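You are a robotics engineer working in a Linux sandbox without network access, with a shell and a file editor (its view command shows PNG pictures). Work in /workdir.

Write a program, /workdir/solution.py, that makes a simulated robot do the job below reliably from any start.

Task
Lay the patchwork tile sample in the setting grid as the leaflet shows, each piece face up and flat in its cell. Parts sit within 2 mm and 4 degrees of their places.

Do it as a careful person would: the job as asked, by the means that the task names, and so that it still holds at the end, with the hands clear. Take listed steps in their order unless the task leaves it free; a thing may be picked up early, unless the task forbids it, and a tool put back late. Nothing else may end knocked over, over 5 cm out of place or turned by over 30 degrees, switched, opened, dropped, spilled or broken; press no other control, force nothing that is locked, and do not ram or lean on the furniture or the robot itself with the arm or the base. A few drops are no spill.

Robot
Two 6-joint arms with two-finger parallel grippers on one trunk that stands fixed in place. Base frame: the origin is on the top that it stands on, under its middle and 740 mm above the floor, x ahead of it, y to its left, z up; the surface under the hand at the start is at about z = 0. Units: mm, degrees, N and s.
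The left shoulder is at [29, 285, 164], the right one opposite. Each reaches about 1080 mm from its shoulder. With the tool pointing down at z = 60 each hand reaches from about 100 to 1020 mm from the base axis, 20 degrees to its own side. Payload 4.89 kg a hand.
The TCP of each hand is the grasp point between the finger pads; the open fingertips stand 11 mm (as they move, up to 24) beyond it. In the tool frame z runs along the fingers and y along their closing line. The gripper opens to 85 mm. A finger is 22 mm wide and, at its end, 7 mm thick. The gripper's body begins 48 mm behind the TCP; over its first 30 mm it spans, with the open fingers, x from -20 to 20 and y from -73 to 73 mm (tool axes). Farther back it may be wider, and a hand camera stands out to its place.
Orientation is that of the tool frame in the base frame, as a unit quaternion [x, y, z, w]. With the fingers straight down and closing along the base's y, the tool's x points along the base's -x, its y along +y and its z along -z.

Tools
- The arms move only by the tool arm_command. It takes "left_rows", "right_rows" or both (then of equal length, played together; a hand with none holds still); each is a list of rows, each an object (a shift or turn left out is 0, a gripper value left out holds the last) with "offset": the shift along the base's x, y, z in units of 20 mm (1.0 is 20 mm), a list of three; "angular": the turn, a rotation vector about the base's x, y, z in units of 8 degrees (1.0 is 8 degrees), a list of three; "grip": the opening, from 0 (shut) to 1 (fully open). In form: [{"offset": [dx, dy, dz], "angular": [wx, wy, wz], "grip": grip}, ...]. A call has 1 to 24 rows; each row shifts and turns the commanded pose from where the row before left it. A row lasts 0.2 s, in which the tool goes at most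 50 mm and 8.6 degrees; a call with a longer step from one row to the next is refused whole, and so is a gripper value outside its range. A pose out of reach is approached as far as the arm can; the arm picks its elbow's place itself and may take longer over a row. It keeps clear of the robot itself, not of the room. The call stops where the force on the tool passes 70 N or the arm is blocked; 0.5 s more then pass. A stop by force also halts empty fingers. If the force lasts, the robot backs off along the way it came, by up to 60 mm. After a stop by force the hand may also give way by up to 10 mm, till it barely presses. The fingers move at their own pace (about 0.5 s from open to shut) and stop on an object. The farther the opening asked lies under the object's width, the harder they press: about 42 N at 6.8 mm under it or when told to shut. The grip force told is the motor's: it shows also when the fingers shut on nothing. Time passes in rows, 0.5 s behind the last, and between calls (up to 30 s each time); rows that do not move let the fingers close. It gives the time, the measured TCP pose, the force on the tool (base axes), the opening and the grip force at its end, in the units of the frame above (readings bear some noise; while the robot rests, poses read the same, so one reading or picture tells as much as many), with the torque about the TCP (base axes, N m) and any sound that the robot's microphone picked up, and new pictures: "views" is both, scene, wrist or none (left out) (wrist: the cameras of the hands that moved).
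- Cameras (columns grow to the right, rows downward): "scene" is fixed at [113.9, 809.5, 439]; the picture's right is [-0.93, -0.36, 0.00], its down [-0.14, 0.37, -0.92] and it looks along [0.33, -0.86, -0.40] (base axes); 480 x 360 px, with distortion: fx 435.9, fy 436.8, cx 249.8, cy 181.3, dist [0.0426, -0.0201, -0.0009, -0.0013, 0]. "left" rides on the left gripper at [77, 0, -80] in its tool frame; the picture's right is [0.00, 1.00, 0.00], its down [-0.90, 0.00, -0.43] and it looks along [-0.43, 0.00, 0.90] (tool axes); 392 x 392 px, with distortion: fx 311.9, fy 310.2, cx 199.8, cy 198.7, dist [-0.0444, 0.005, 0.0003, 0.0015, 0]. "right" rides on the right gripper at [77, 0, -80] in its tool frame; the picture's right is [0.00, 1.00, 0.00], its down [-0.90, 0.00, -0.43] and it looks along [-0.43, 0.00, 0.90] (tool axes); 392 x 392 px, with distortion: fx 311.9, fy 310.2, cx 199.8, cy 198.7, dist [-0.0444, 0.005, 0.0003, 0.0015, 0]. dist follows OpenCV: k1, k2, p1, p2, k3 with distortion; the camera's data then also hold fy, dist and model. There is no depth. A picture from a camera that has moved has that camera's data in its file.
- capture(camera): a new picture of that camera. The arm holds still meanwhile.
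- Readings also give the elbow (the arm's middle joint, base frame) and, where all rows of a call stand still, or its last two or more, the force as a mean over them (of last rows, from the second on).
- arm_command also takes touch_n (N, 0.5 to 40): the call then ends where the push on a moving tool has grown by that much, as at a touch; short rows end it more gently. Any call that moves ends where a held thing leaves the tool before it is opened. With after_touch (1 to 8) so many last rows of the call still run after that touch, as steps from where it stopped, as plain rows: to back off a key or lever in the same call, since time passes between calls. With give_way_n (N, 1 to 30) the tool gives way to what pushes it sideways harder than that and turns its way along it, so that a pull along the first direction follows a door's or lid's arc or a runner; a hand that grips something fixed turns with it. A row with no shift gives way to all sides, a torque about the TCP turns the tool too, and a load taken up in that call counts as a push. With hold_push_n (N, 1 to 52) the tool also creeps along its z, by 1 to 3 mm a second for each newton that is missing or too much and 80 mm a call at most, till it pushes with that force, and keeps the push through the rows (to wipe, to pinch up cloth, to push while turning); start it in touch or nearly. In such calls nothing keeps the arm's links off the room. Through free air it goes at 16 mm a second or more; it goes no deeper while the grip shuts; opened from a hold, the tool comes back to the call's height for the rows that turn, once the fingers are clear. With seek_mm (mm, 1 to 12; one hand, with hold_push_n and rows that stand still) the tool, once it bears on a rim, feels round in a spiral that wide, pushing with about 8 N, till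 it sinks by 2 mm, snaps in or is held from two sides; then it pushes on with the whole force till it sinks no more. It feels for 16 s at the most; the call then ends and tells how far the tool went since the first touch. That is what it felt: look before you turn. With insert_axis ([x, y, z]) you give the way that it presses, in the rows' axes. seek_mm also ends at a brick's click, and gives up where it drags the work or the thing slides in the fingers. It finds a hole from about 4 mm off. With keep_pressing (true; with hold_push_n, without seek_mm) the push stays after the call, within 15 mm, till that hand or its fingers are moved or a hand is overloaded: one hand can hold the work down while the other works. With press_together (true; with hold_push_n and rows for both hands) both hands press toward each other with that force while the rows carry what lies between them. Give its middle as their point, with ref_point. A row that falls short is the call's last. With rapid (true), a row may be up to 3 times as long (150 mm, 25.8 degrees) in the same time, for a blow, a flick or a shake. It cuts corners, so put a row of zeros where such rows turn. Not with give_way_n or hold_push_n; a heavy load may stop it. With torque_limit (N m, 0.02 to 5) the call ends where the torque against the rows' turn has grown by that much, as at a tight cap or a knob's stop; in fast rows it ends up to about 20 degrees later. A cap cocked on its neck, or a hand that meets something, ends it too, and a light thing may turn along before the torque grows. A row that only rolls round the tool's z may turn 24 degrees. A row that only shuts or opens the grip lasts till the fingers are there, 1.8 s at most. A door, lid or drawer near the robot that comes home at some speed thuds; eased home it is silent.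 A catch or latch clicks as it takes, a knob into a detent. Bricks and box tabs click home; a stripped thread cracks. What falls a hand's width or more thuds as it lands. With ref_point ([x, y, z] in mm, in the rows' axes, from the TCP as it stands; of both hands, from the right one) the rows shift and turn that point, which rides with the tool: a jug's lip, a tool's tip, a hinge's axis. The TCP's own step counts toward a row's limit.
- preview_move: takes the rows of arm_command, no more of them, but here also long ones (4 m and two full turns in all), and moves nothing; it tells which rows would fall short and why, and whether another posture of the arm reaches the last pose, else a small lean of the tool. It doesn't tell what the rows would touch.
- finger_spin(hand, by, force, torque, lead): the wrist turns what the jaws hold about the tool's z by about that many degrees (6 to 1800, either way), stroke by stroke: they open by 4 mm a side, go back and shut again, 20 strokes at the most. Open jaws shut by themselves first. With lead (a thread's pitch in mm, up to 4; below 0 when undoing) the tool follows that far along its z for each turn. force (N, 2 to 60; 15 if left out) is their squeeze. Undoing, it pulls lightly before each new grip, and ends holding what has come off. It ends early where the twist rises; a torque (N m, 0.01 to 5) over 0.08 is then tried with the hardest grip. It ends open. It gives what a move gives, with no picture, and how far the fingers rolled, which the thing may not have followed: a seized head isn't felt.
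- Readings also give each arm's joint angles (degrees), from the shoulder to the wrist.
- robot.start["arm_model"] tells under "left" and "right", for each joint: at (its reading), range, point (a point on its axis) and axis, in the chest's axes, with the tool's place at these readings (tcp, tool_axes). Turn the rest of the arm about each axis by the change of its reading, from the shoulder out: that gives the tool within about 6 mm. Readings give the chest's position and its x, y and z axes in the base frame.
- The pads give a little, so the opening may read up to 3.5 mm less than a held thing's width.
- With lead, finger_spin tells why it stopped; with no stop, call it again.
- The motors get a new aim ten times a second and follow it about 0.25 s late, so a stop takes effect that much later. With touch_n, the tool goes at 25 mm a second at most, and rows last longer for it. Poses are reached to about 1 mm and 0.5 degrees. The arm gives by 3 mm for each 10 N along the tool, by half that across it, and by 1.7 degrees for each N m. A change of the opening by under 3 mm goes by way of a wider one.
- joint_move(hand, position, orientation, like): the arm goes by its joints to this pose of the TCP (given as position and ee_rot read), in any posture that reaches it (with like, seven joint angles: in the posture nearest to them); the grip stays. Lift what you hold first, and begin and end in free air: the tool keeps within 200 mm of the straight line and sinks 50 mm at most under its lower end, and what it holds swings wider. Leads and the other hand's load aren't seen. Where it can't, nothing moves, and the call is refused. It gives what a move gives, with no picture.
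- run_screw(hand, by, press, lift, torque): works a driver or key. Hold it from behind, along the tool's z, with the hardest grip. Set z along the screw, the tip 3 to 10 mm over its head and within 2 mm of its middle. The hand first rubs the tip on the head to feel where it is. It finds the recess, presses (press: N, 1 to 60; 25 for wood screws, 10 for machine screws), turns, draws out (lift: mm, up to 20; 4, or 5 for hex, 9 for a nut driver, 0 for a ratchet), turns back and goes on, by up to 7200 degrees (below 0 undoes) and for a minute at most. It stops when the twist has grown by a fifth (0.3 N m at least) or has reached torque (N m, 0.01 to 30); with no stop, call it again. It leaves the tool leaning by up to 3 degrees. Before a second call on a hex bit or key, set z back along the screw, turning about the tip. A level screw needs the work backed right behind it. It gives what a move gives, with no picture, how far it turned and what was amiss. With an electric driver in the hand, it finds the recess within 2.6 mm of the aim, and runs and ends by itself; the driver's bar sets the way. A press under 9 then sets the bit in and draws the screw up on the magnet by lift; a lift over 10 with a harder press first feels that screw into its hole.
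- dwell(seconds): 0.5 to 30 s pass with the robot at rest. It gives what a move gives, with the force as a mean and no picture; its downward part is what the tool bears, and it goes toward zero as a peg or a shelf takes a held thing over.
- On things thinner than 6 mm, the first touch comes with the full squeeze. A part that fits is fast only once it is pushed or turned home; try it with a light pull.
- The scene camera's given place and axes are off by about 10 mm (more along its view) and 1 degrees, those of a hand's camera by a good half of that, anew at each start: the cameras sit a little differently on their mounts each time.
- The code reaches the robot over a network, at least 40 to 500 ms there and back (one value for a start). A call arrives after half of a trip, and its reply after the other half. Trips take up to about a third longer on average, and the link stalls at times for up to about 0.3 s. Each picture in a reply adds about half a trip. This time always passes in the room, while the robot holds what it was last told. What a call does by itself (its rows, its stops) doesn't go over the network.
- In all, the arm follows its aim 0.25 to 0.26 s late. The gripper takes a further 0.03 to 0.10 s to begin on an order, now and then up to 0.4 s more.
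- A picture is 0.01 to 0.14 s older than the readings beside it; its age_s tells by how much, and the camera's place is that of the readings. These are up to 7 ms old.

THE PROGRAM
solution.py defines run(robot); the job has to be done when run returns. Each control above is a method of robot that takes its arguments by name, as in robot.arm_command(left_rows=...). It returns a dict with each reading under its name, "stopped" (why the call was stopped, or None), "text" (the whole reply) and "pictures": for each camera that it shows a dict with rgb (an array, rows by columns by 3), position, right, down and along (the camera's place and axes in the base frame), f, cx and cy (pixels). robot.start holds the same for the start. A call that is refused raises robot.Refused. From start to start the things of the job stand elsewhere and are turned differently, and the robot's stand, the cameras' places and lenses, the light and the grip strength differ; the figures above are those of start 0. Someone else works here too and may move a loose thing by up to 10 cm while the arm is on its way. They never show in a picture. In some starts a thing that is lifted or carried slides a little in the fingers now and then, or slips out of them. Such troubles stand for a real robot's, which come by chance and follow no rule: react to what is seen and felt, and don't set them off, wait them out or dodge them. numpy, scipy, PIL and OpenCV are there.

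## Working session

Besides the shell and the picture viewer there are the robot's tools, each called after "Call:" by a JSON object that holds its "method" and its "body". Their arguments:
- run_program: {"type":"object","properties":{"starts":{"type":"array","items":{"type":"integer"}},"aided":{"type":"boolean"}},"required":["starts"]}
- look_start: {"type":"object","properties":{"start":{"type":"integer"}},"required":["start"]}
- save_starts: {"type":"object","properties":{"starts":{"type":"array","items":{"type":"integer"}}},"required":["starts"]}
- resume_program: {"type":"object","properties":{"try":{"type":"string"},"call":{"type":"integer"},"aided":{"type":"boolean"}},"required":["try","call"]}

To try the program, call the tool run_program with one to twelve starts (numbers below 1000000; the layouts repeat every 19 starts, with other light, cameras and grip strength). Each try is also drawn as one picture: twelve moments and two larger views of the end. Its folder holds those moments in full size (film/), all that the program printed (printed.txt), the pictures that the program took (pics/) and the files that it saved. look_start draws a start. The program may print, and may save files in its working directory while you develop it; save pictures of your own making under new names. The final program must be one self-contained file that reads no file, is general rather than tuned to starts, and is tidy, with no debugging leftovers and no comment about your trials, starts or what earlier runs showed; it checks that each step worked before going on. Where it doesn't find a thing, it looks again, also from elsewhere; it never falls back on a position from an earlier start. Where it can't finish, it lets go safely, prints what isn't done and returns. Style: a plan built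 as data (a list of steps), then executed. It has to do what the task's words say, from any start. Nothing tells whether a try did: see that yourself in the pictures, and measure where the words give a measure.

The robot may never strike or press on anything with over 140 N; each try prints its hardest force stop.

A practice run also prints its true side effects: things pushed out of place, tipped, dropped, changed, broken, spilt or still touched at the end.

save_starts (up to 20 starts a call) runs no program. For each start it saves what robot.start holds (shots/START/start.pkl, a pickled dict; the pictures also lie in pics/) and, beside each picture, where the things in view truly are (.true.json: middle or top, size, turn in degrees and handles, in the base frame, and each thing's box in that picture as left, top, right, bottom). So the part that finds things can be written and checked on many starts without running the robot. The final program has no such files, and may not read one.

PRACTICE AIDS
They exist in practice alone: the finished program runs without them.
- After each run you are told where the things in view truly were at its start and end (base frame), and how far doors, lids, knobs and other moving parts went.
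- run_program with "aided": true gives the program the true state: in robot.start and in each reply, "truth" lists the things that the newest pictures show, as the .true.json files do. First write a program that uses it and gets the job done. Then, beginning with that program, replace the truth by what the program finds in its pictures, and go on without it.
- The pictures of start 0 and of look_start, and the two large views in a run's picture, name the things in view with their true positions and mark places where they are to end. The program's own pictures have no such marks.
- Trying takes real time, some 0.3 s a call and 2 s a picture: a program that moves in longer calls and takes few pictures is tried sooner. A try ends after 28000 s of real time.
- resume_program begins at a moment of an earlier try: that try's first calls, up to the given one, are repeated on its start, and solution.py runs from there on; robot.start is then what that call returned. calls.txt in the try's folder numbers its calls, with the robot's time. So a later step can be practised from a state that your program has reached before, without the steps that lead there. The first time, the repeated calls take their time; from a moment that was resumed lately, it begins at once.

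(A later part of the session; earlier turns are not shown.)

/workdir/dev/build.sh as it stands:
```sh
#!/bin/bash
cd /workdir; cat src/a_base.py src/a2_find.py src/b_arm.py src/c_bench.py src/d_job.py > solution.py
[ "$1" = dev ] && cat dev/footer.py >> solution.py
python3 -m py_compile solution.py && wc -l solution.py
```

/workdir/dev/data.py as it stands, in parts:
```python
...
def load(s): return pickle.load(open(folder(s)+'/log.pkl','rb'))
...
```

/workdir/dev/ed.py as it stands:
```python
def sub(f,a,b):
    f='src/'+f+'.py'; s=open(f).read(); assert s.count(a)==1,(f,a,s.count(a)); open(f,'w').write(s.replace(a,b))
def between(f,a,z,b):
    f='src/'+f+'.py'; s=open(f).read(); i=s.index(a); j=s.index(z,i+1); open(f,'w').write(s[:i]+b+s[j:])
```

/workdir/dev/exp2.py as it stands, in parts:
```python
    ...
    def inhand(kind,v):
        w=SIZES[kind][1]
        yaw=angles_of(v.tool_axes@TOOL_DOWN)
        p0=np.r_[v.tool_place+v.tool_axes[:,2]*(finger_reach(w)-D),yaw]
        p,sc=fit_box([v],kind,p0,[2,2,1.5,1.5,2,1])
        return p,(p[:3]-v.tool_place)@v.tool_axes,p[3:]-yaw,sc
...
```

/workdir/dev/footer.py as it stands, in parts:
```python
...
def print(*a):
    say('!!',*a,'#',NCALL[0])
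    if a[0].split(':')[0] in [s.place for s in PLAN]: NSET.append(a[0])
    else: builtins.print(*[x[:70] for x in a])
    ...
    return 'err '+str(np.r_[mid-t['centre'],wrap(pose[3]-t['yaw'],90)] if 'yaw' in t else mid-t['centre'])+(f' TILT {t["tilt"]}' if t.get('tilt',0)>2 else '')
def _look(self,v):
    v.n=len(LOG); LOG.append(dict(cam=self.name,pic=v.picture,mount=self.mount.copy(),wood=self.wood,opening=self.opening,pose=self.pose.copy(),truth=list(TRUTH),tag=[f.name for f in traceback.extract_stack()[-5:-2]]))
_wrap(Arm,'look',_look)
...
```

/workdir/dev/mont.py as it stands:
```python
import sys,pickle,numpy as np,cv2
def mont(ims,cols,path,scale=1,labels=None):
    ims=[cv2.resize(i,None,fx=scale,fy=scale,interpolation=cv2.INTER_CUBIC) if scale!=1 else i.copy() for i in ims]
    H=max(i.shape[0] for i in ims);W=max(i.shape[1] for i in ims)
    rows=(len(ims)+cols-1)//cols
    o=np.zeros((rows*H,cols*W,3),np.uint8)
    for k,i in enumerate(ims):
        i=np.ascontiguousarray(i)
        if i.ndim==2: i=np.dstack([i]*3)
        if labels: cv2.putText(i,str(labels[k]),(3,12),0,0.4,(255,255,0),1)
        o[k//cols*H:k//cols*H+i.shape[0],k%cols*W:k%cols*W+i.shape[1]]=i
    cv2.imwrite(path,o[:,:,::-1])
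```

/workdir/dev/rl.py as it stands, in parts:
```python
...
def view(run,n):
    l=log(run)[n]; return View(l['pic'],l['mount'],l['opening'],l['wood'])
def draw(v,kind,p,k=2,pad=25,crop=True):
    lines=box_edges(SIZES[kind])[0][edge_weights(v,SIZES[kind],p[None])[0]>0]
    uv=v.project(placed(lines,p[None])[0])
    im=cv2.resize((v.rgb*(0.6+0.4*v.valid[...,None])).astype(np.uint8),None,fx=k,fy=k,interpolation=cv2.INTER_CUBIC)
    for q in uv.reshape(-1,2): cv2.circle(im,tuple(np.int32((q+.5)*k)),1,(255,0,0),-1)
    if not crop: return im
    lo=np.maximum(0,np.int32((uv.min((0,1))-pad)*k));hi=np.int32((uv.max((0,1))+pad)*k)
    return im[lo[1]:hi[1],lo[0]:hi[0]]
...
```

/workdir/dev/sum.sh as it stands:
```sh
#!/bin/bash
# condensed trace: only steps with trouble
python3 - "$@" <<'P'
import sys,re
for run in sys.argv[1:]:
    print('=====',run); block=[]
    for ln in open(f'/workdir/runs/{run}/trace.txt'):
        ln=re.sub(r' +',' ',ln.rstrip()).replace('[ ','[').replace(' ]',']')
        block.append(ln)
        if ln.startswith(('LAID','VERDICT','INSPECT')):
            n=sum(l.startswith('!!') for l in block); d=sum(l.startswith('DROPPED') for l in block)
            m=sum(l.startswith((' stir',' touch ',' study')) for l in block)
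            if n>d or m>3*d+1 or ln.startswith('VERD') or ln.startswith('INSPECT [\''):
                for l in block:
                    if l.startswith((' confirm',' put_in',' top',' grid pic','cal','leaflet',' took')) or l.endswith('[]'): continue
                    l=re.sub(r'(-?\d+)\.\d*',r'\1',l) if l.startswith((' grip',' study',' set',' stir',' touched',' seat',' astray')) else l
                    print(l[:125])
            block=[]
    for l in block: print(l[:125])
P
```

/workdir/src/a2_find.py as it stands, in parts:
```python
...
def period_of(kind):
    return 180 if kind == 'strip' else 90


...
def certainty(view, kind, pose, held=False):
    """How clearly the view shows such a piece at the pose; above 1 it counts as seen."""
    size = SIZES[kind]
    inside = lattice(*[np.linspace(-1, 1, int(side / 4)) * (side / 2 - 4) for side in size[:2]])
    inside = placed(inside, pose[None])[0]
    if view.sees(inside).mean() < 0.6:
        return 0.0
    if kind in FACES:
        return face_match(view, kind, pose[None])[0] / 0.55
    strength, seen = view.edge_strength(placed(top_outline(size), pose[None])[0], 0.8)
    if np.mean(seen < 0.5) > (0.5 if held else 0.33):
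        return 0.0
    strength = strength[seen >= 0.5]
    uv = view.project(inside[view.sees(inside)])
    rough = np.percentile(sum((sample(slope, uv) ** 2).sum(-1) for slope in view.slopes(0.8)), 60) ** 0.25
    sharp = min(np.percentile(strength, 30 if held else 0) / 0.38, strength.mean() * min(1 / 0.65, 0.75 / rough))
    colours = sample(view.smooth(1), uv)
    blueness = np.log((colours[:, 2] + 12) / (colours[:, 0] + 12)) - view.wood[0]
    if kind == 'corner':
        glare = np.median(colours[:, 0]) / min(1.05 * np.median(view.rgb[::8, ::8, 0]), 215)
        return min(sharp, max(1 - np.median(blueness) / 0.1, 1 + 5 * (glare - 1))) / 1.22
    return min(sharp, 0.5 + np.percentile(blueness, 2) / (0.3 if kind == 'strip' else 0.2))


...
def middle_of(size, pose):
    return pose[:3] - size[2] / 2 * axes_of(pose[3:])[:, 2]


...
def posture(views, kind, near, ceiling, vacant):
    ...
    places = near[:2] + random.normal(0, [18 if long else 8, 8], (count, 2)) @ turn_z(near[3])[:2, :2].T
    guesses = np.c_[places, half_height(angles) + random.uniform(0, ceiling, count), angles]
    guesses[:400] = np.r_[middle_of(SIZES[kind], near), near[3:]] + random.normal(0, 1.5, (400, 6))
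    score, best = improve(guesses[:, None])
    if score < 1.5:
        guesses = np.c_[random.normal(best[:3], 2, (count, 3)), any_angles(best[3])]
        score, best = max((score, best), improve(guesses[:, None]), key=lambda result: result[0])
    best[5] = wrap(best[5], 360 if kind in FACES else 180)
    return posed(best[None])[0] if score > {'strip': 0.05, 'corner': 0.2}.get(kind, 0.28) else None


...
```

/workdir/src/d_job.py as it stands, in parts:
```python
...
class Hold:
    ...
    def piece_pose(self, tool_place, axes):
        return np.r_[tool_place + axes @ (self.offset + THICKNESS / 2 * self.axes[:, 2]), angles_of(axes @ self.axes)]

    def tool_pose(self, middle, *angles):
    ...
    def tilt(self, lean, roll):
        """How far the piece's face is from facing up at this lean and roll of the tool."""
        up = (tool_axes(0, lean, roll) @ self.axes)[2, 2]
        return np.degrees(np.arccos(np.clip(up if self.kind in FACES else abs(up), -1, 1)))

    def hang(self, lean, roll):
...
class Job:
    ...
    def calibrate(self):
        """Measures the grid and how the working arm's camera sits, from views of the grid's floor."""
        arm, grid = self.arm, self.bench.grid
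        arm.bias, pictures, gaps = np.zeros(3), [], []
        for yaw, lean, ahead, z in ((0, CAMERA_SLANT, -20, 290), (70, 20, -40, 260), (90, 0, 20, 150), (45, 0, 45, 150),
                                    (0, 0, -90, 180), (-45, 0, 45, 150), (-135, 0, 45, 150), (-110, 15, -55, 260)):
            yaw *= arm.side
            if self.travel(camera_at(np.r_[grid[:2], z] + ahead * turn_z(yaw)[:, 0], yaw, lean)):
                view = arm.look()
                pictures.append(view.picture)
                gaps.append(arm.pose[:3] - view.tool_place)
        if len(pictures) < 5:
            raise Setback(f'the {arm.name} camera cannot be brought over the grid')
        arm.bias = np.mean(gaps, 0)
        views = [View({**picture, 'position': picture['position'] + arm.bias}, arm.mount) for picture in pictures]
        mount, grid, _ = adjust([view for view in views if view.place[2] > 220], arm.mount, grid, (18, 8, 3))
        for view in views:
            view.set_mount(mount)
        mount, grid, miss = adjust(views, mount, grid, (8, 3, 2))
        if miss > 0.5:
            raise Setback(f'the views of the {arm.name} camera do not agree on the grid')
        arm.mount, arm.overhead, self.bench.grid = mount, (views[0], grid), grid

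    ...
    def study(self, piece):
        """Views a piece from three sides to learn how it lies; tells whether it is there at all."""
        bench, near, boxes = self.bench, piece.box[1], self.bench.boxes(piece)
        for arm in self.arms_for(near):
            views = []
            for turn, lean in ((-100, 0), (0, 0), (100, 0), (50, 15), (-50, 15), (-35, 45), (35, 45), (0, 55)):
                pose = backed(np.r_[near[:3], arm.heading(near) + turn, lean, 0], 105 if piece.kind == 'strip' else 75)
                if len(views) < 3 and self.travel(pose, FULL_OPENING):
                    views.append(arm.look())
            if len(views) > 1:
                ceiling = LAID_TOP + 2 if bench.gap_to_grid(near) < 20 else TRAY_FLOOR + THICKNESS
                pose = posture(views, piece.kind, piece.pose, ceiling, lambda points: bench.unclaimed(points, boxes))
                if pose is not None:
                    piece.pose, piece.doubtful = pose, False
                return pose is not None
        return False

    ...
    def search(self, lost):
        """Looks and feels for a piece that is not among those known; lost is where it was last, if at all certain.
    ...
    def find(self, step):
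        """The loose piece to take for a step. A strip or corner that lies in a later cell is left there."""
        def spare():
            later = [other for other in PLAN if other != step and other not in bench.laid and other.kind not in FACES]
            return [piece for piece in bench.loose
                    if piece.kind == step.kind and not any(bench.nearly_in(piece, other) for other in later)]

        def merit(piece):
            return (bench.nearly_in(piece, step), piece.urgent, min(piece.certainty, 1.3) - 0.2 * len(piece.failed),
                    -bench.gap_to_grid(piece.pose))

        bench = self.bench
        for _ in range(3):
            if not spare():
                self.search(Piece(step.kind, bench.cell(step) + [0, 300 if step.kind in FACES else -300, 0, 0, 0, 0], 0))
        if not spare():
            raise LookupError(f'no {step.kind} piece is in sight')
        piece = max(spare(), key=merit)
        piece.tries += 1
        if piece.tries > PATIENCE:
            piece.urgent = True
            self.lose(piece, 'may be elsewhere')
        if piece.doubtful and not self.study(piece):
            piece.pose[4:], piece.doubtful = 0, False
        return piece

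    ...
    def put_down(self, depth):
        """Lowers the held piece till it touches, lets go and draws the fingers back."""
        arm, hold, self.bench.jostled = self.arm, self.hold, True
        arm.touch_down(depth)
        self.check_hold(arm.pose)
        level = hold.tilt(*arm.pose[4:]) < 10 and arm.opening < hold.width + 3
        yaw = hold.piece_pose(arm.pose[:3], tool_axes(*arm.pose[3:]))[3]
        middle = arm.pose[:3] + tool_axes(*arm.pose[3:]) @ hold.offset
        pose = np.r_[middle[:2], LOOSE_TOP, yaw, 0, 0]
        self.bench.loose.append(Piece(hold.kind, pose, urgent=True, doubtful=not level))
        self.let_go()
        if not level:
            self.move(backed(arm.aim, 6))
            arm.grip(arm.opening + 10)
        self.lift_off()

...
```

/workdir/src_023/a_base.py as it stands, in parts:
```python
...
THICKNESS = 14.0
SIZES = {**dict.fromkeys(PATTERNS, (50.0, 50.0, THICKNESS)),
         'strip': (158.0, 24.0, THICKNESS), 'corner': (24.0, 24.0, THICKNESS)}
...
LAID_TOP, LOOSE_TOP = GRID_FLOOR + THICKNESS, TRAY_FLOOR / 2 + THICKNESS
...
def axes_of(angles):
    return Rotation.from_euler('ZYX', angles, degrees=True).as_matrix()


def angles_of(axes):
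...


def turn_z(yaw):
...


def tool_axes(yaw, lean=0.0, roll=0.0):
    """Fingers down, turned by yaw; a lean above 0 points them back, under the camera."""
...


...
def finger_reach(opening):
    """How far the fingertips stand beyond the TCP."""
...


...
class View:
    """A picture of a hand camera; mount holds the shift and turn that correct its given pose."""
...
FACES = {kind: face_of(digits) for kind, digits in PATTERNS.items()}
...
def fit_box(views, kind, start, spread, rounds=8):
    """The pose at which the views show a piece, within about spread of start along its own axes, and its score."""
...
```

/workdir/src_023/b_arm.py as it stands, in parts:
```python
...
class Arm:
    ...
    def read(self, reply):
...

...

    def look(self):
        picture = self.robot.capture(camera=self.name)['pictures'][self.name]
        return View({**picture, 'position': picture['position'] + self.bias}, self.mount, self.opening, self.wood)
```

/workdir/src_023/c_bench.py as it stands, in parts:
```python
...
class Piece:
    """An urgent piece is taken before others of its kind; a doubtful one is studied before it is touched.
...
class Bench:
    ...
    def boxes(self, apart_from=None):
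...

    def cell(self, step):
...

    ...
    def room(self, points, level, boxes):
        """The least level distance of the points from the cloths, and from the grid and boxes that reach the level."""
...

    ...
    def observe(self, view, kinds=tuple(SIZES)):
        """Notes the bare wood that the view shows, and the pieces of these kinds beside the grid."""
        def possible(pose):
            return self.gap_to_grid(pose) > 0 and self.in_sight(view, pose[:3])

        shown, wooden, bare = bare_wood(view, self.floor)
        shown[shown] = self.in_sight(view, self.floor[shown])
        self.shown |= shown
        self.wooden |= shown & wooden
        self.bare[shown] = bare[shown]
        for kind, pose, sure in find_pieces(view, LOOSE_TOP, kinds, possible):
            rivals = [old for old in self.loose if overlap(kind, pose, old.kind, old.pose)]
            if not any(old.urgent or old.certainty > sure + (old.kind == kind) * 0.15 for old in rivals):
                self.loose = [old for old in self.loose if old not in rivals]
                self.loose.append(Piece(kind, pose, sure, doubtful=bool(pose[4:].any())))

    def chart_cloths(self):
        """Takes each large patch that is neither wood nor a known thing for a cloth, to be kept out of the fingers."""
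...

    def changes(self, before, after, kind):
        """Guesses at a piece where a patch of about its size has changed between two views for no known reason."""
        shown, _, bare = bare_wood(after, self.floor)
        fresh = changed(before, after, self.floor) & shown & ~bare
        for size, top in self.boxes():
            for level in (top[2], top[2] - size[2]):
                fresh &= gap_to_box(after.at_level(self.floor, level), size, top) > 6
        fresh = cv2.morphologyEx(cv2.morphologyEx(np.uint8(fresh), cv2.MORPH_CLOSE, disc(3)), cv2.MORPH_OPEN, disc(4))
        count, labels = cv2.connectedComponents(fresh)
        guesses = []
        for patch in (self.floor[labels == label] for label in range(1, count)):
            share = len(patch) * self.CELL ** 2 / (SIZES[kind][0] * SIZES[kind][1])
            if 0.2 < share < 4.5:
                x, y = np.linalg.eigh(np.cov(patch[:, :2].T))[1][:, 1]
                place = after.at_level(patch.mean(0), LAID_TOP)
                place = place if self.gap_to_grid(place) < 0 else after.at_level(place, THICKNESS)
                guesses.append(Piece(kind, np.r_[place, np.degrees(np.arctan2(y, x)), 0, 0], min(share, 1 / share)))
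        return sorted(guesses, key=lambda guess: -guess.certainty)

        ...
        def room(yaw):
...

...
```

```bash
cd /workdir; export OMP_NUM_THREADS=1 OPENBLAS_NUM_THREADS=1
cat > tmp/t3.py <<'E'
import sys;sys.path.insert(0,'dev')
import rl
from rl import *
A=pickle.load(open('tmp/inhand.pkl','rb'))
for kinds in (['corner'],['strip'],FACES):
 D=[o for o in A if o[2]['fit'][0] in kinds][:70]
 for extra,spread in ((0,[2.5,1,1.5,1,2,.5]),(8,[2.5,1,1.5,1,2,.5]),(8,[2.5,1,2,1,1,.3])):
    E=[];S=[]
    for (run,n,l,t) in D:
        v=View(l['pic'],l['mount'],l['opening']+extra,l['wood']); kind=l['fit'][0]
        p=l['fit'][1].copy(); p[:3]=v.tool_place+v.tool_axes@[0,0,finger_reach(SIZES[kind][1])-12]; p[4:]=0
        p=fit_box([v],kind,p,spread)[0]; S.append(certainty(v,kind,p,held=True))
        E.append(np.r_[(middle_of(SIZES[kind],p)-t['centre'])@v.tool_axes,p[4]])
    print(list(kinds)[0],extra,spread,np.mean(E,0),np.std(E,0),np.abs(E).max(0),np.sort(S)[:4])
 print(np.sort([t.get('tilt',0) for *_,t in D])[-8:])
E
python3 tmp/t3.py
```

```text
corner 0 [2.5, 1, 1.5, 1, 2, 0.5] [-0.71  0.15  0.64 -1.75] [0.97 0.49 1.24 0.92] [2.08 1.04 3.21 3.1 ] [1.45 1.51 1.53 1.53]
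corner 8 [2.5, 1, 1.5, 1, 2, 0.5] [-0.05  0.14 -0.06 -1.06] [0.71 0.33 0.83 0.85] [2.45 0.79 2.52 2.68] [1.38 1.62 1.63 1.63]
corner 8 [2.5, 1, 2, 1, 1, 0.3] [-0.08  0.14  0.13 -0.58] [0.6  0.34 0.7  0.42] [2.66 0.78 2.35 1.34] [1.38 1.63 1.64 1.64]
[  0   0   1   1   1   1   4 180]
strip 0 [2.5, 1, 1.5, 1, 2, 0.5] [ 0.11  0.27 -0.14 -0.1 ] [0.35 0.4  1.24 0.87] [0.96 1.17 6.   3.7 ] [1.23 1.27 1.28 1.29]
strip 8 [2.5, 1, 1.5, 1, 2, 0.5] [ 0.08  0.26 -0.09 -0.32] [0.33 0.42 1.38 0.81] [0.95 1.2  6.47 3.59] [0.08 1.24 1.27 1.29]
strip 8 [2.5, 1, 2, 1, 1, 0.3] [ 0.1   0.24  0.04 -0.17] [0.34 0.42 1.49 0.37] [0.8  1.2  5.29 1.77] [0.09 1.24 1.28 1.29]
[  0   0   0   0   1   1   1 180]
star 0 [2.5, 1, 1.5, 1, 2, 0.5] [-0.18  0.06 -0.26  0.05] [0.53 0.34 0.63 0.83] [2.07 0.88 3.65 4.93] [1.22 1.32 1.37 1.37]
star 8 [2.5, 1, 1.5, 1, 2, 0.5] [-0.25  0.02 -0.2   0.  ] [0.41 0.33 0.5  0.73] [1.14 0.95 2.3  3.62] [1.12 1.22 1.23 1.23]
star 8 [2.5, 1, 2, 1, 1, 0.3] [-0.26  0.03 -0.17 -0.04] [0.37 0.33 0.45 0.55] [0.97 0.94 1.09 2.33] [1.12 1.22 1.23 1.23]
[0 0 0 1 1 1 1 3]
```

```bash
cd /workdir; export OMP_NUM_THREADS=1 OPENBLAS_NUM_THREADS=1
cat > tmp/t3.py <<'E'
import sys;sys.path.insert(0,'dev')
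import rl
from rl import *
A=pickle.load(open('tmp/inhand.pkl','rb'))
D=[o for o in A if o[2]['fit'][0]=='strip']; ims=[];lab=[]
for (run,n,l,t) in D:
    v=View(l['pic'],l['mount'],l['opening']+8,l['wood']); kind=l['fit'][0]
    p=l['fit'][1].copy(); p[:3]=v.tool_place+v.tool_axes@[0,0,finger_reach(SIZES[kind][1])-12]; p[4:]=0
    p=fit_box([v],kind,p,[2.5,1,2,1,1,.3])[0]; s=certainty(v,kind,p,held=True); e=(middle_of(SIZES[kind],p)-t['centre'])@v.tool_axes
    if s<1 or abs(e[2])>2.5: ims.append(draw(v,kind,p,1,crop=False)); lab.append(f'{run} {n}'); print(run,n,s,e,p,t)
mont(ims,4,'tmp/a.png',labels=lab)
E
python3 tmp/t3.py
```

```text
019_start2 82 1.398906 [-0.21  0.14 -5.28] [254.84  61.25  53.28  90.3    0.46   0.03] {'name': 'border strip', 'centre': [255.0, 61.0, 41.0], 'size': [24.0, 158.0, 14.0], 'yaw': 0.0, 'tilt': 0, 'foot_top_z': [34.0, 48.0]}
019_start10 76 0.08892375 [-0.21 -0.42 -5.29] [366.15 -60.41  54.29   0.61  -0.54  -0.01] {'name': 'border strip', 'centre': [366.0, -60.0, 42.0], 'size': [24.0, 158.0, 14.0], 'yaw': 90.0, 'tilt': 0, 'foot_top_z': [35.0, 49.0]}
019_start11 75 1.5866845 [-0.8   0.59  4.23] [445.62 128.44  50.76 -90.02  -1.77  -0.03] {'name': 'border strip', 'centre': [445.0, 129.0, 48.0], 'size': [24.0, 158.0, 14.0], 'yaw': -180.0, 'tilt': 0, 'foot_top_z': [41.0, 56.0]}
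```

View /workdir/tmp/a.png

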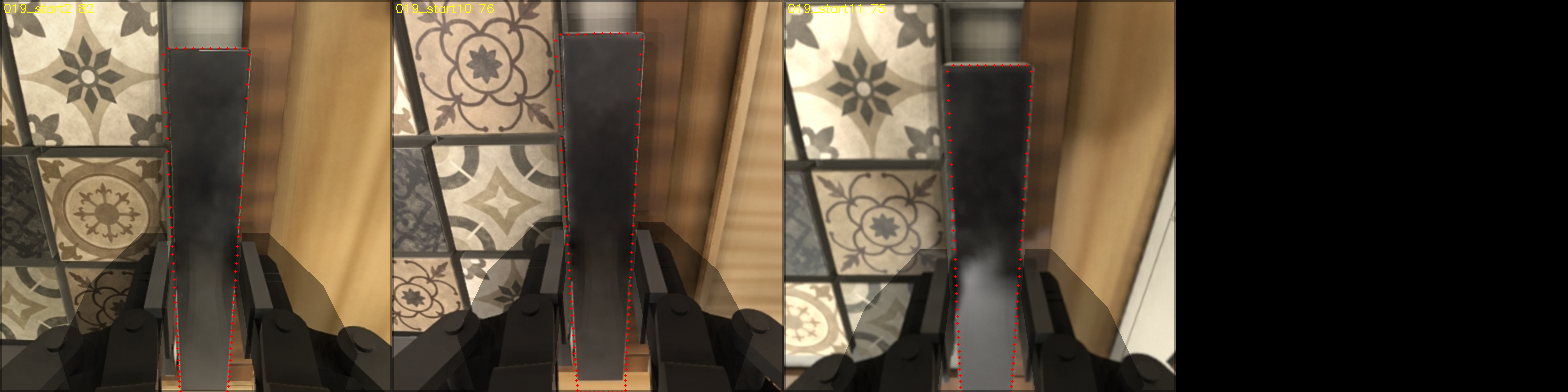

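```bash
cd /workdir; export OMP_NUM_THREADS=1 OPENBLAS_NUM_THREADS=1
python3 - <<'E'
import sys; sys.path.insert(0,'dev')
from ed import *
sub('a2_find',"np.percentile(blueness, 2)","np.percentile(blueness, 15 if held else 2)")
sub('a2_find',"{'strip': 0.05, 'corner': 0.2}","{'strip': 0.0, 'corner': 0.2}")
sub('b_arm','''    def look(self):
        picture = self.robot.capture(camera=self.name)['pictures'][self.name]
        return View({**picture, 'position': picture['position'] + self.bias}, self.mount, self.opening, self.wood)
''','''    def look(self, margin=0):
        """A view from the hand's camera that counts this much of each finger as part of the scene."""
        picture = self.robot.capture(camera=self.name)['pictures'][self.name]
        picture = {**picture, 'position': picture['position'] + self.bias}
        return View(picture, self.mount, self.opening + 2 * margin, self.wood)
''')
sub('d_job','''        view = arm.look()
        held = ''','''        view = arm.look(margin=4)
        held = ''')
sub('d_job','[2.5, 1, 1.5, 1, 2, 0.5]','[2.5, 1, 3, 1, 1, 0.3]')
# memory
sub('c_bench','''                self.loose.append(Piece(kind, pose, sure, doubtful=bool(pose[4:].any())))
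''','''                self.loose.append(Piece(kind, pose, sure, doubtful=bool(pose[4:].any())))
        view.images.clear()
''')
# face side of plain pieces
sub('d_job','''        up = (tool_axes(0, lean, roll) @ self.axes)[2, 2]
        return np.degrees(np.arccos(np.clip(up if self.kind in FACES else abs(up), -1, 1)))
''','''        return np.degrees(np.arccos(np.clip((tool_axes(0, lean, roll) @ self.axes)[2, 2], -1, 1)))
''')
sub('d_job','''                    piece.pose, piece.doubtful = pose, False
                return pose is not None''','''                    piece.pose, piece.doubtful = bench.face_side(piece, pose), False
                return pose is not None''')
sub('c_bench','''    def changes(self, before, after, kind):''','''    def face_side(self, piece, pose):
        """The new pose of a piece, with its face on the likelier side if it is a plain one that stands on its edge.

        That is the side to which the face leant before, or else the one away from what the piece toppled off.
        """
        middle, normal = middle_of(SIZES[piece.kind], pose), axes_of(pose[3:])[:, 2]
        if piece.kind in FACES or normal[2] > 0.25:
            return pose
        rooms = [self.room(middle + side * 15 * normal, middle[2], self.boxes(piece)) for side in (1, -1)]
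        right = normal @ axes_of(piece.pose[3:])[:, 2] > 0 if piece.tilt > 20 else rooms[0] >= rooms[1]
        return pose if right else pose + np.r_[-THICKNESS * normal, 0, 0, -180 * np.sign(pose[5])]

    def changes(self, before, after, kind):''')
between('d_job','''        yaw = hold.piece_pose(arm.pose[:3], tool_axes(*arm.pose[3:]))[3]
''','''        self.bench.loose.append(Piece(hold.kind, pose, urgent''','''        pose = hold.piece_pose(arm.pose[:3], tool_axes(*arm.pose[3:]))
        if level:
            pose = np.r_[middle_of(SIZES[hold.kind], pose)[:2], LOOSE_TOP, pose[3], 0, 0]
''')
E
sed -i 's/def _look(self,v):/def _look(self,v,**k):/; s/opening=self.opening,pose/opening=v.opening,pose/' dev/footer.py
cat > tmp/t3.py <<'E'
import sys;sys.path.insert(0,'dev')
import rl
from rl import *
A=pickle.load(open('tmp/inhand.pkl','rb'))
for kinds in (['corner'],['strip'],FACES):
 D=[o for o in A if o[2]['fit'][0] in kinds][:70]
 for extra,spread in ((8,[2.5,1,3,1,1,.3]),):
    E=[];S=[]
    for (run,n,l,t) in D:
        v=View(l['pic'],l['mount'],l['opening']+extra,l['wood']); kind=l['fit'][0]
        p=l['fit'][1].copy(); p[:3]=v.tool_place+v.tool_axes@[0,0,finger_reach(SIZES[kind][1])-12]; p[4:]=0
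        p=fit_box([v],kind,p,spread)[0]; S.append(certainty(v,kind,p,held=True))
        E.append(np.r_[(middle_of(SIZES[kind],p)-t['centre'])@v.tool_axes,p[4]])
    print(list(kinds)[0],extra,spread,np.mean(E,0),np.std(E,0),np.abs(E).max(0),np.sort(S)[:4])
E
python3 tmp/t3.py
```

```text
corner 8 [2.5, 1, 3, 1, 1, 0.3] [-0.24  0.14  0.35 -0.58] [0.58 0.34 0.71 0.38] [2.87 0.79 2.59 1.36] [1.37 1.6  1.63 1.63]
strip 8 [2.5, 1, 3, 1, 1, 0.3] [ 0.1   0.26  0.33 -0.15] [0.32 0.39 1.4  0.32] [0.74 1.2  5.54 1.  ] [1.29 1.32 1.34 1.34]
star 8 [2.5, 1, 3, 1, 1, 0.3] [-0.27  0.03 -0.15 -0.05] [0.38 0.33 0.43 0.55] [0.96 0.95 0.96 2.29] [1.12 1.22 1.23 1.23]
```

```bash
cd /workdir; export OMP_NUM_THREADS=1 OPENBLAS_NUM_THREADS=1
python3 - <<'E'
import sys; sys.path.insert(0,'dev')
from ed import *
sub('d_job','''        return np.r_[tool_place + axes @ (self.offset + THICKNESS / 2 * self.axes[:, 2]), angles_of(axes @ self.axes)]
''','''        """The piece's pose; of the alike poses of a square piece, the one with the least pitch."""
        alike = [angles_of(axes @ self.axes @ turn_z(turn)) for turn in range(0, 180, period_of(self.kind))]
        top = tool_place + axes @ (self.offset + THICKNESS / 2 * self.axes[:, 2])
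        return np.r_[top, min(alike, key=lambda angles: abs(angles[1]))]
''')
sub('d_job','''        for _ in range(3):
            if not spare():
                self.search(Piece(step.kind, bench.cell(step) + [0, 300 if step.kind in FACES else -300, 0, 0, 0, 0], 0))
''','''        for side in (1, -1, 1) if step.kind in FACES else (-1, 1, -1):
            if not spare():
                self.search(Piece(step.kind, bench.cell(step) + [0, 300 * side, 0, 0, 0, 0], certainty=0))
''')
s=open('dev/stress.py').read(); s=s[:s.index('PUSH=[')]; open('dev/stress.py','w').write(s)
E
dev/build.sh dev; awk 'length>120' src/*.py
```

```text
1835 solution.py
```

Call:
{"method": "run_program", "body": {"starts": [19,20,21,22,23]}}

```text
start 19: the program ran to its end; ended at 1049 s after 607 calls; force stops 0; side effects: none; picture: runs/024_start19/film.png
truly, at the start (base frame, mm): star tile middle [350.0, 285.0, 13.0], turned -92.0 degrees; diamond tile middle [431.0, 247.0, 13.0], turned 49.0 degrees; diamond tile middle [350.0, 203.0, 13.0], turned -92.0 degrees; scroll tile middle [265.0, 307.0, 13.0], turned -151.0 degrees; wheel tile middle [268.0, 203.0, 13.0], turned -88.0 degrees; flower tile middle [172.0, 84.0, 7.0], turned -153.0 degrees; wheel tile middle [621.0, 331.0, 7.0], turned -84.0 degrees; star tile middle [350.0, 367.0, 13.0], turned -88.0 degrees; border strip middle [382.0, -199.0, 13.0], turned -90.0 degrees; corner piece middle [212.0, -433.0, 7.0], turned -32.0 degrees; border strip middle [382.0, -256.0, 13.0], turned -90.0 degrees; corner piece middle [393.0, -431.0, 7.0], turned 175.0 degrees; border strip middle [382.0, -313.0, 13.0], turned -90.0 degrees; corner piece middle [156.0, -109.0, 7.0], turned -1.0 degrees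; border strip middle [382.0, -370.0, 13.0], turned -90.0 degrees; corner piece middle [143.0, -189.0, 7.0], turned -25.0 degrees
truly, at the end (base frame, mm): star tile middle [404.0, 49.0, 25.0], turned -90.0 degrees; flower tile middle [296.0, 49.0, 25.0], turned -90.0 degrees; diamond tile middle [350.0, 49.0, 25.0], turned 90.0 degrees; diamond tile middle [404.0, -59.0, 25.0], turned -90.0 degrees; scroll tile middle [350.0, -5.0, 25.0], turned 179.0 degrees; wheel tile middle [350.0, -59.0, 25.0], turned -91.0 degrees; flower tile middle [404.0, -5.0, 25.0], turned -90.0 degrees; wheel tile middle [296.0, -5.0, 25.0], turned -90.0 degrees; star tile middle [296.0, -59.0, 25.0], turned 180.0 degrees; border strip middle [446.0, -5.0, 25.0], turned 0.0 degrees; border strip middle [350.0, 91.0, 25.0], turned -90.0 degrees; corner piece middle [445.0, -100.0, 25.0], turned 180.0 degrees; border strip middle [350.0, -100.0, 25.0], turned -90.0 degrees; corner piece middle [255.0, -100.0, 25.0], turned -90.0 degrees; corner piece middle [446.0, 90.0, 25.0], turned -90.0 degrees; blue pyjama top middle [324.0, -550.0, 29.0]
All pieces are laid.
0 setbacks

start 20: the program ran to its end; ended at 1136 s after 702 calls; force stops 0; side effects: none; picture: runs/024_start20/film.png
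truly, at the start (base frame, mm): star tile middle [167.0, 77.0, 7.0], turned 32.0 degrees; flower tile middle [256.0, 325.0, 13.0], turned -85.0 degrees; diamond tile middle [628.0, 353.0, 7.0], turned -13.0 degrees; diamond tile middle [662.0, 458.0, 7.0], turned 154.0 degrees; scroll tile middle [264.0, 418.0, 13.0], turned -17.0 degrees; wheel tile middle [164.0, 301.0, 7.0], turned -91.0 degrees; flower tile middle [149.0, 223.0, 7.0], turned -142.0 degrees; wheel tile middle [412.0, 417.0, 13.0], turned 10.0 degrees; star tile middle [342.0, 270.0, 13.0], turned -37.0 degrees; border strip middle [382.0, -150.0, 13.0], turned -90.0 degrees; corner piece middle [171.0, -143.0, 7.0], turned 154.0 degrees; border strip middle [382.0, -207.0, 13.0], turned -90.0 degrees; corner piece middle [113.0, -200.0, 7.0], turned 174.0 degrees; border strip middle [382.0, -264.0, 13.0], turned -90.0 degrees; corner piece middle [268.0, -330.0, 13.0], turned -105.0 degrees; border strip middle [382.0, -321.0, 13.0], turned -90.0 degrees
truly, at the end (base frame, mm): star tile middle [404.0, 99.0, 25.0], turned 90.0 degrees; flower tile middle [296.0, 99.0, 25.0], turned -90.0 degrees; diamond tile middle [404.0, -9.0, 25.0], turned 90.0 degrees; diamond tile middle [350.0, 99.0, 25.0], turned 179.0 degrees; scroll tile middle [350.0, 45.0, 25.0], turned 0.0 degrees; wheel tile middle [350.0, -9.0, 25.0], turned 0.0 degrees; flower tile middle [404.0, 45.0, 25.0], turned -90.0 degrees; wheel tile middle [296.0, 45.0, 25.0], turned 0.0 degrees; star tile middle [296.0, -9.0, 25.0], turned -90.0 degrees; border strip middle [445.0, 45.0, 25.0], turned 0.0 degrees; corner piece middle [445.0, 140.0, 25.0], turned 90.0 degrees; border strip middle [350.0, 140.0, 25.0], turned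 -90.0 degrees; corner piece middle [445.0, -50.0, 25.0], turned 91.0 degrees; border strip middle [350.0, -50.0, 25.0], turned -90.0 degrees; corner piece middle [255.0, -50.0, 25.0], turned -90.0 degrees; border strip middle [255.0, 45.0, 25.0], turned 0.0 degrees
All pieces are laid.
3 setbacks

start 21: the program ran to its end; ended at 997 s after 709 calls; force stops 0; side effects: none; picture: runs/024_start21/film.png
truly, at the start (base frame, mm): star tile middle [350.0, 335.0, 13.0], turned -92.0 degrees; flower tile middle [386.0, 255.0, 13.0], turned -17.0 degrees; diamond tile middle [155.0, 255.0, 7.0], turned 122.0 degrees; scroll tile middle [578.0, 433.0, 7.0], turned 158.0 degrees; wheel tile middle [167.0, 109.0, 7.0], turned 106.0 degrees; flower tile middle [269.0, 407.0, 13.0], turned -77.0 degrees; wheel tile middle [432.0, 335.0, 13.0], turned -90.0 degrees; star tile middle [362.0, 434.0, 13.0], turned 103.0 degrees; border strip middle [382.0, -149.0, 13.0], turned -90.0 degrees; corner piece middle [169.0, -50.0, 7.0], turned 174.0 degrees; border strip middle [369.0, -377.0, 7.0], turned -93.0 degrees; corner piece middle [166.0, -225.0, 7.0], turned -69.0 degrees; border strip middle [382.0, -263.0, 13.0], turned -90.0 degrees; corner piece middle [133.0, -277.0, 7.0], turned -53.0 degrees; border strip middle [382.0, -320.0, 13.0], turned -90.0 degrees; corner piece middle [302.0, -201.0, 13.0], turned -94.0 degrees
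truly, at the end (base frame, mm): star tile middle [404.0, 99.0, 25.0], turned -90.0 degrees; flower tile middle [404.0, 45.0, 25.0], turned 0.0 degrees; diamond tile middle [351.0, 99.0, 25.0], turned 0.0 degrees; diamond tile middle [404.0, -9.0, 25.0], turned 90.0 degrees; scroll tile middle [350.0, 45.0, 25.0], turned -180.0 degrees; wheel tile middle [350.0, -9.0, 25.0], turned 180.0 degrees; flower tile middle [296.0, 99.0, 25.0], turned -90.0 degrees; wheel tile middle [296.0, 45.0, 25.0], turned -91.0 degrees; star tile middle [296.0, -9.0, 25.0], turned 0.0 degrees; border strip middle [445.0, 45.0, 25.0], turned 0.0 degrees; corner piece middle [445.0, 140.0, 25.0], turned 90.0 degrees; border strip middle [255.0, 45.0, 25.0], turned 0.0 degrees; corner piece middle [445.0, -50.0, 25.0], turned -89.0 degrees; border strip middle [350.0, 140.0, 25.0], turned -90.0 degrees; corner piece middle [255.0, -50.0, 25.0], turned -90.0 degrees; border strip middle [350.0, -50.0, 25.0], turned -90.0 degrees
All pieces are laid.
3 setbacks

start 22: the program ran to its end; ended at 1131 s after 725 calls; force stops 0; side effects: none; picture: runs/024_start22/film.png
truly, at the start (base frame, mm): flower tile middle [348.0, 139.0, 13.0], turned -105.0 degrees; diamond tile middle [268.0, 317.0, 13.0], turned -88.0 degrees; diamond tile middle [352.0, 230.0, 13.0], turned -118.0 degrees; scroll tile middle [280.0, 242.0, 13.0], turned 92.0 degrees; wheel tile middle [268.0, 153.0, 13.0], turned -88.0 degrees; flower tile middle [174.0, 87.0, 7.0], turned -49.0 degrees; wheel tile middle [589.0, 236.0, 7.0], turned -122.0 degrees; star tile middle [374.0, 339.0, 15.0], turned -97.0 degrees; border strip middle [378.0, -249.0, 13.0], turned -87.0 degrees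; corner piece middle [251.0, -387.0, 13.0], turned 116.0 degrees; border strip middle [381.0, -306.0, 13.0], turned -87.0 degrees; corner piece middle [266.0, -244.0, 13.0], turned -133.0 degrees; border strip middle [384.0, -363.0, 13.0], turned -87.0 degrees; corner piece middle [155.0, -292.0, 7.0], turned -46.0 degrees; border strip middle [387.0, -420.0, 13.0], turned -87.0 degrees; corner piece middle [249.0, -444.0, 13.0], turned -30.0 degrees
truly, at the end (base frame, mm): star tile middle [404.0, -1.0, 25.0], turned 90.0 degrees; flower tile middle [296.0, -1.0, 25.0], turned -90.0 degrees; diamond tile middle [350.0, -1.0, 25.0], turned -90.0 degrees; diamond tile middle [404.0, -109.0, 25.0], turned -90.0 degrees; scroll tile middle [350.0, -55.0, 25.0], turned 90.0 degrees; wheel tile middle [350.0, -109.0, 25.0], turned 180.0 degrees; flower tile middle [404.0, -55.0, 25.0], turned 0.0 degrees; wheel tile middle [296.0, -55.0, 25.0], turned -91.0 degrees; star tile middle [296.0, -109.0, 25.0], turned 180.0 degrees; border strip middle [445.0, -55.0, 25.0], turned 0.0 degrees; border strip middle [350.0, 40.0, 25.0], turned -90.0 degrees; corner piece middle [445.0, 40.0, 25.0], turned -180.0 degrees; border strip middle [350.0, -150.0, 25.0], turned -90.0 degrees; corner piece middle [445.0, -150.0, 25.0], turned -90.0 degrees; border strip middle [255.0, -55.0, 25.0], turned 0.0 degrees; corner piece middle [255.0, -150.0, 25.0], turned -89.0 degrees
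All pieces are laid.
3 setbacks

start 23: the program ran to its end; ended at 912 s after 597 calls; force stops 0; side effects: none; picture: runs/024_start23/film.png
truly, at the start (base frame, mm): star tile middle [350.0, 335.0, 13.0], turned -92.0 degrees; flower tile middle [643.0, 419.0, 7.0], turned -96.0 degrees; diamond tile middle [270.0, 394.0, 13.0], turned 11.0 degrees; diamond tile middle [444.0, 257.0, 13.0], turned -130.0 degrees; scroll tile middle [432.0, 417.0, 13.0], turned -90.0 degrees; wheel tile middle [280.0, 326.0, 13.0], turned -3.0 degrees; flower tile middle [143.0, 281.0, 7.0], turned 58.0 degrees; wheel tile middle [360.0, 246.0, 13.0], turned -160.0 degrees; star tile middle [350.0, 417.0, 13.0], turned -88.0 degrees; border strip middle [129.0, -276.0, 7.0], turned 14.0 degrees; corner piece middle [142.0, -131.0, 7.0], turned 19.0 degrees; border strip middle [392.0, -201.0, 13.0], turned -89.0 degrees; corner piece middle [347.0, -381.0, 7.0], turned -108.0 degrees; border strip middle [312.0, -245.0, 13.0], turned -91.0 degrees; corner piece middle [186.0, -6.0, 7.0], turned 60.0 degrees; border strip middle [393.0, -315.0, 13.0], turned -89.0 degrees
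truly, at the end (base frame, mm): star tile middle [404.0, 99.0, 25.0], turned -91.0 degrees; flower tile middle [296.0, 99.0, 25.0], turned -90.0 degrees; diamond tile middle [350.0, 99.0, 25.0], turned 0.0 degrees; diamond tile middle [404.0, -9.0, 25.0], turned -90.0 degrees; scroll tile middle [350.0, 45.0, 25.0], turned -90.0 degrees; wheel tile middle [296.0, 45.0, 25.0], turned 0.0 degrees; flower tile middle [404.0, 45.0, 25.0], turned 90.0 degrees; wheel tile middle [350.0, -9.0, 25.0], turned -180.0 degrees; star tile middle [296.0, -9.0, 25.0], turned -180.0 degrees; border strip middle [350.0, -50.0, 25.0], turned -90.0 degrees; corner piece middle [445.0, -50.0, 25.0], turned 0.0 degrees; border strip middle [445.0, 45.0, 25.0], turned 0.0 degrees; corner piece middle [255.0, 140.0, 25.0], turned 90.0 degrees; border strip middle [350.0, 140.0, 25.0], turned -90.0 degrees; corner piece middle [445.0, 140.0, 25.0], turned -1.0 degrees; border strip middle [255.0, 45.0, 25.0], turned 0.0 degrees
All pieces are laid.
1 setbacks
```

```bash
cd /workdir; ls runs/024_start19 runs/024_start19/film; dev/sum.sh 024_start19 024_start20 024_start21 024_start22 024_start23; grep -h "^!!" runs/024_*/trace.txt
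```

```text
runs/024_start19:
calls.txt
film
film.png
log.pkl
pics
printed.txt
solution.py
trace.txt

runs/024_start19/film:
00_0s.png
01_40s.png
02_79s.png
03_105s.png
04_175s.png
05_249s.png
06_348s.png
07_482s.png
08_664s.png
09_779s.png
10_914s.png
11_1049s.png
===== 024_start19
!! All pieces are laid. # 607
===== 024_start20
 grip star right [166 76 25 32 0 0] turn 0 shift 0 open 63 sq True room 27 cost 0 legs 2 # 86
!! far row, left: the star piece is not where it was # 90
 strangers pic 31 [(96, 84, 16, 30, 0, 0, 1.7), (98, 84, 23, 30, 0, 0, 1.6)]
 study star True [96 84 14 30 0 0] 1 pic 34
 touch star -0.2
 grip star left [96 84 23 -59 0 0] turn -90 shift 0 open 63 sq True room 58 cost 0 legs 1 # 118
!! far row, left: the star piece slipped from the fingers # 126
 astray left [95 85 90 -59 0 -0] [95 85 62 -59 0 -0] stopped in row 1 (left hand): the held thing left the tool; the comman
!! far row, left: the left arm stopped short (stopped in row 1 (left hand): the held thing left the tool; the commanded pose 
 strangers pic 38 [(96, 84, 16, 30, 0, 0, 1.7), (96, 84, 21, 30, 0, 0, 1.7)]
 study star True [96 84 14 30 0 -0] 1 pic 41
 touch star -0.3
 grip star left [96 84 23 -59 0 0] turn -90 shift 0 open 63 sq True room 58 cost 0 legs 1 # 153
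 seat pic 45 [403 99 32 0 0 0] 1
LAID far row, left t 517 # 176
 touch strip 1.9
 stir [380 -263 43 0 -0 -0] [380 -230 44 0 -0 -0]
 drag strip [-0.2 35. 0. 0. 0. 0.]
 study strip True [382 -231 19 0 -0 1] 1 pic 92
 grip strip right [382 -231 31 0 0 0] turn 0 shift 0 open 37 sq True room 17 cost 0 legs 1 # 486
 seat pic 96 [349 -50 32 -0 0 0] 1
LAID right border t 1229 # 509
 touch strip 1.3
 stir [381 -321 43 0 -0 -0] [381 -340 43 0 -0 0]
 drag strip [0.1 -20. 0. 0. 0. 0.]
 study strip True [382 -338 19 -2 0 -1] 1 pic 100
 grip strip right [382 -338 31 -2 0 0] turn 0 shift 0 open 37 sq True room 10 cost 0 legs 1 # 529
 touched [381 -338 31 -2 0 0] [381 -337 31 -2 0 -0] stopped in row 5 (right hand): the force on the tool changed by as much a
 seat pic 104 [254 45 31 90 0 0] 1
LAID near border t 1399 # 554
!! All pieces are laid. # 702
===== 024_start21
 grip diamond left [156 254 27 -58 20 0] turn -90 shift 0 open 63 sq False room 94 cost 13 legs 2 # 134
!! far row, right: the diamond piece is not where it was # 138
 strangers pic 39 [(130, 333, 16, 29, 0, 0, 1.7), (131, 330, 25, 29, 0, 0, 1.6)]
 study diamond True [130 333 14 29 -0 1] 1 pic 42
 touch diamond None
 grip diamond left [133 328 25 -60 40 0] turn -90 shift 0 open 63 sq False room 168 cost 15 legs 1 # 214
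 set down [278 261 17 29 0 0] tool [-60 40 0] doubt False
 grip diamond left [278 261 26 29 0 0] turn 0 shift 0 open 63 sq True room 50 cost 0 legs 1 # 232
 astray left [278 261 68 29 0 0] [278 261 68 30 -0 -0] stopped in row 6 (left hand): the held thing left the tool; the comman
!! far row, right: the diamond piece slipped from the fingers # 241
 strangers pic 49 [(277, 258, 20, 31, 0, 0, 1.8), (277, 258, 24, 30, 0, 0, 1.7), (277, 258, 31, 30, 0, 0, 1.6)]
 study diamond True [277 258 20 31 -0 -0] 1 pic 52
 touch diamond 0.2
 grip diamond left [277 258 29 31 0 0] turn 0 shift 0 open 63 sq True room 47 cost 0 legs 1 # 264
 seat pic 56 [404 -8 32 0 0 0] 1
LAID far row, right t 635 # 287
 grip corner right [136 -275 31 41 30 0] turn 0 shift 0 open 37 sq False room 168 cost 14 legs 2 # 631
 astray right [255 -141 40 37 30 0] [258 -138 45 37 29 0] stopped in row 10 (right hand): the held thing left the tool; the c
!! near right corner: the corner piece slipped from the fingers # 641
 strangers pic 115 [(245, -180, 17, 30, 0, 0, 1.3), (242, -181, 31, 31, 0, 0, 1.3), (241, -181, 41, 31, 0, 0, 1.2)]
 study corner True [244 -181 19 -57 0 1] 1 pic 118
 touch corner 0.5
 grip corner right [244 -181 31 32 0 0] turn 90 shift 0 open 37 sq True room 72 cost 0 legs 1 # 667
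 seat pic 122 [253 -49 35 0 0 0] 1
LAID near right corner t 1491 # 692
!! All pieces are laid. # 709
===== 024_start22
 grip scroll left [278 242 27 2 0 0] turn 0 shift 0 open 63 sq True room 24 cost 0 legs 2 # 199
 astray left [350 -54 64 -0 0 0] [337 -0 67 0 0 0] stopped in row 8 (left hand): the held thing left the tool; the comman
!! centre: the scroll piece slipped from the fingers # 209
 strangers pic 50 [(302, 142, 33, 2, 0, 0, 1.6), (302, 141, 38, 1, 0, 0, 1.5), (302, 145, 27, 2, 0, 0, 1.5)]
 study scroll True [302 142 33 2 -0 -0] 1 pic 53
 touch scroll 0.5
 grip scroll left [302 142 42 2 0 0] turn 0 shift 0 open 63 sq True room 196 cost 0 legs 1 # 232
 seat pic 57 [349 -55 32 -0 0 0] 1
LAID centre t 643 # 252
 grip wheel left [266 153 28 2 0 0] turn 0 shift 0 open 63 sq True room 37 cost 0 legs 2 # 253
 astray left [350 -108 64 -90 0 0] [349 -107 68 -89 0 -0] stopped in row 14 (left hand): the held thing left the tool; the co
!! middle row, right: the wheel piece slipped from the fingers # 263
 strangers pic 61 [(346, -102, 33, 9, -3, 14, 1.7)]
 study wheel True [345 -100 40 9 -3 17] 1 pic 64
 touch wheel 1.9
 study wheel True [345 -96 40 10 -3 19] 1 pic 67
 grip wheel right [343 -85 54 100 0 0] turn 90 shift 12 open 65 sq False room 196 cost 13 legs 1 # 295
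 astray right [343 -85 93 100 0 0] [342 -84 92 100 -0 0] stopped in row 6 (right hand): the held thing left the tool; the com
!! middle row, right: the wheel piece slipped from the fingers # 300
 strangers pic 69 [(346, -97, 35, 24, 0, 0, 1.6), (346, -97, 36, 24, 0, 0, 1.6)]
 study wheel True [345 -97 41 23 -7 15] 1 pic 72
 touch wheel 2.3
 study wheel True [345 -97 41 23 -7 15] 1 pic 75
 grip wheel right [340 -86 53 113 0 0] turn 90 shift 12 open 66 sq False room 196 cost 14 legs 1 # 330
 set down [170 -71 17 23 0 0] tool [113 14 0] doubt False
 grip wheel right [170 -71 26 23 0 0] turn 0 shift 0 open 63 sq True room 27 cost 0 legs 1 # 345
 seat pic 80 [349 -108 32 0 0 0] 1
LAID middle row, right t 928 # 365
!! All pieces are laid. # 725
===== 024_start23
 grip star left [349 334 28 -2 0 0] turn 0 shift 0 open 63 sq True room 17 cost 0 legs 1 # 88
!! far row, left: the star piece is not where it was # 92
 strangers pic 31 [(448, 344, 21, 6, 0, 0, 1.7)]
 study star True [448 344 19 6 -1 -0] 1 pic 34
 touch star 0.2
 grip star left [448 344 29 6 0 0] turn 0 shift 0 open 63 sq True room 6 cost 0 legs 1 # 115
 seat pic 38 [403 98 33 -0 0 0] 1
LAID far row, left t 394 # 142
!! All pieces are laid. # 597
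!! All pieces are laid. # 607
!! far row, left: the star piece is not where it was # 90
!! far row, left: the star piece slipped from the fingers # 126
!! far row, left: the left arm stopped short (stopped in row 1 (left hand): the held thing left the tool; the commanded pose is now the measured one) # 128
!! All pieces are laid. # 702
!! far row, right: the diamond piece is not where it was # 138
!! far row, right: the diamond piece slipped from the fingers # 241
!! near right corner: the corner piece slipped from the fingers # 641
!! All pieces are laid. # 709
!! centre: the scroll piece slipped from the fingers # 209
!! middle row, right: the wheel piece slipped from the fingers # 263
!! middle row, right: the wheel piece slipped from the fingers # 300
!! All pieces are laid. # 725
!! far row, left: the star piece is not where it was # 92
!! All pieces are laid. # 597
```

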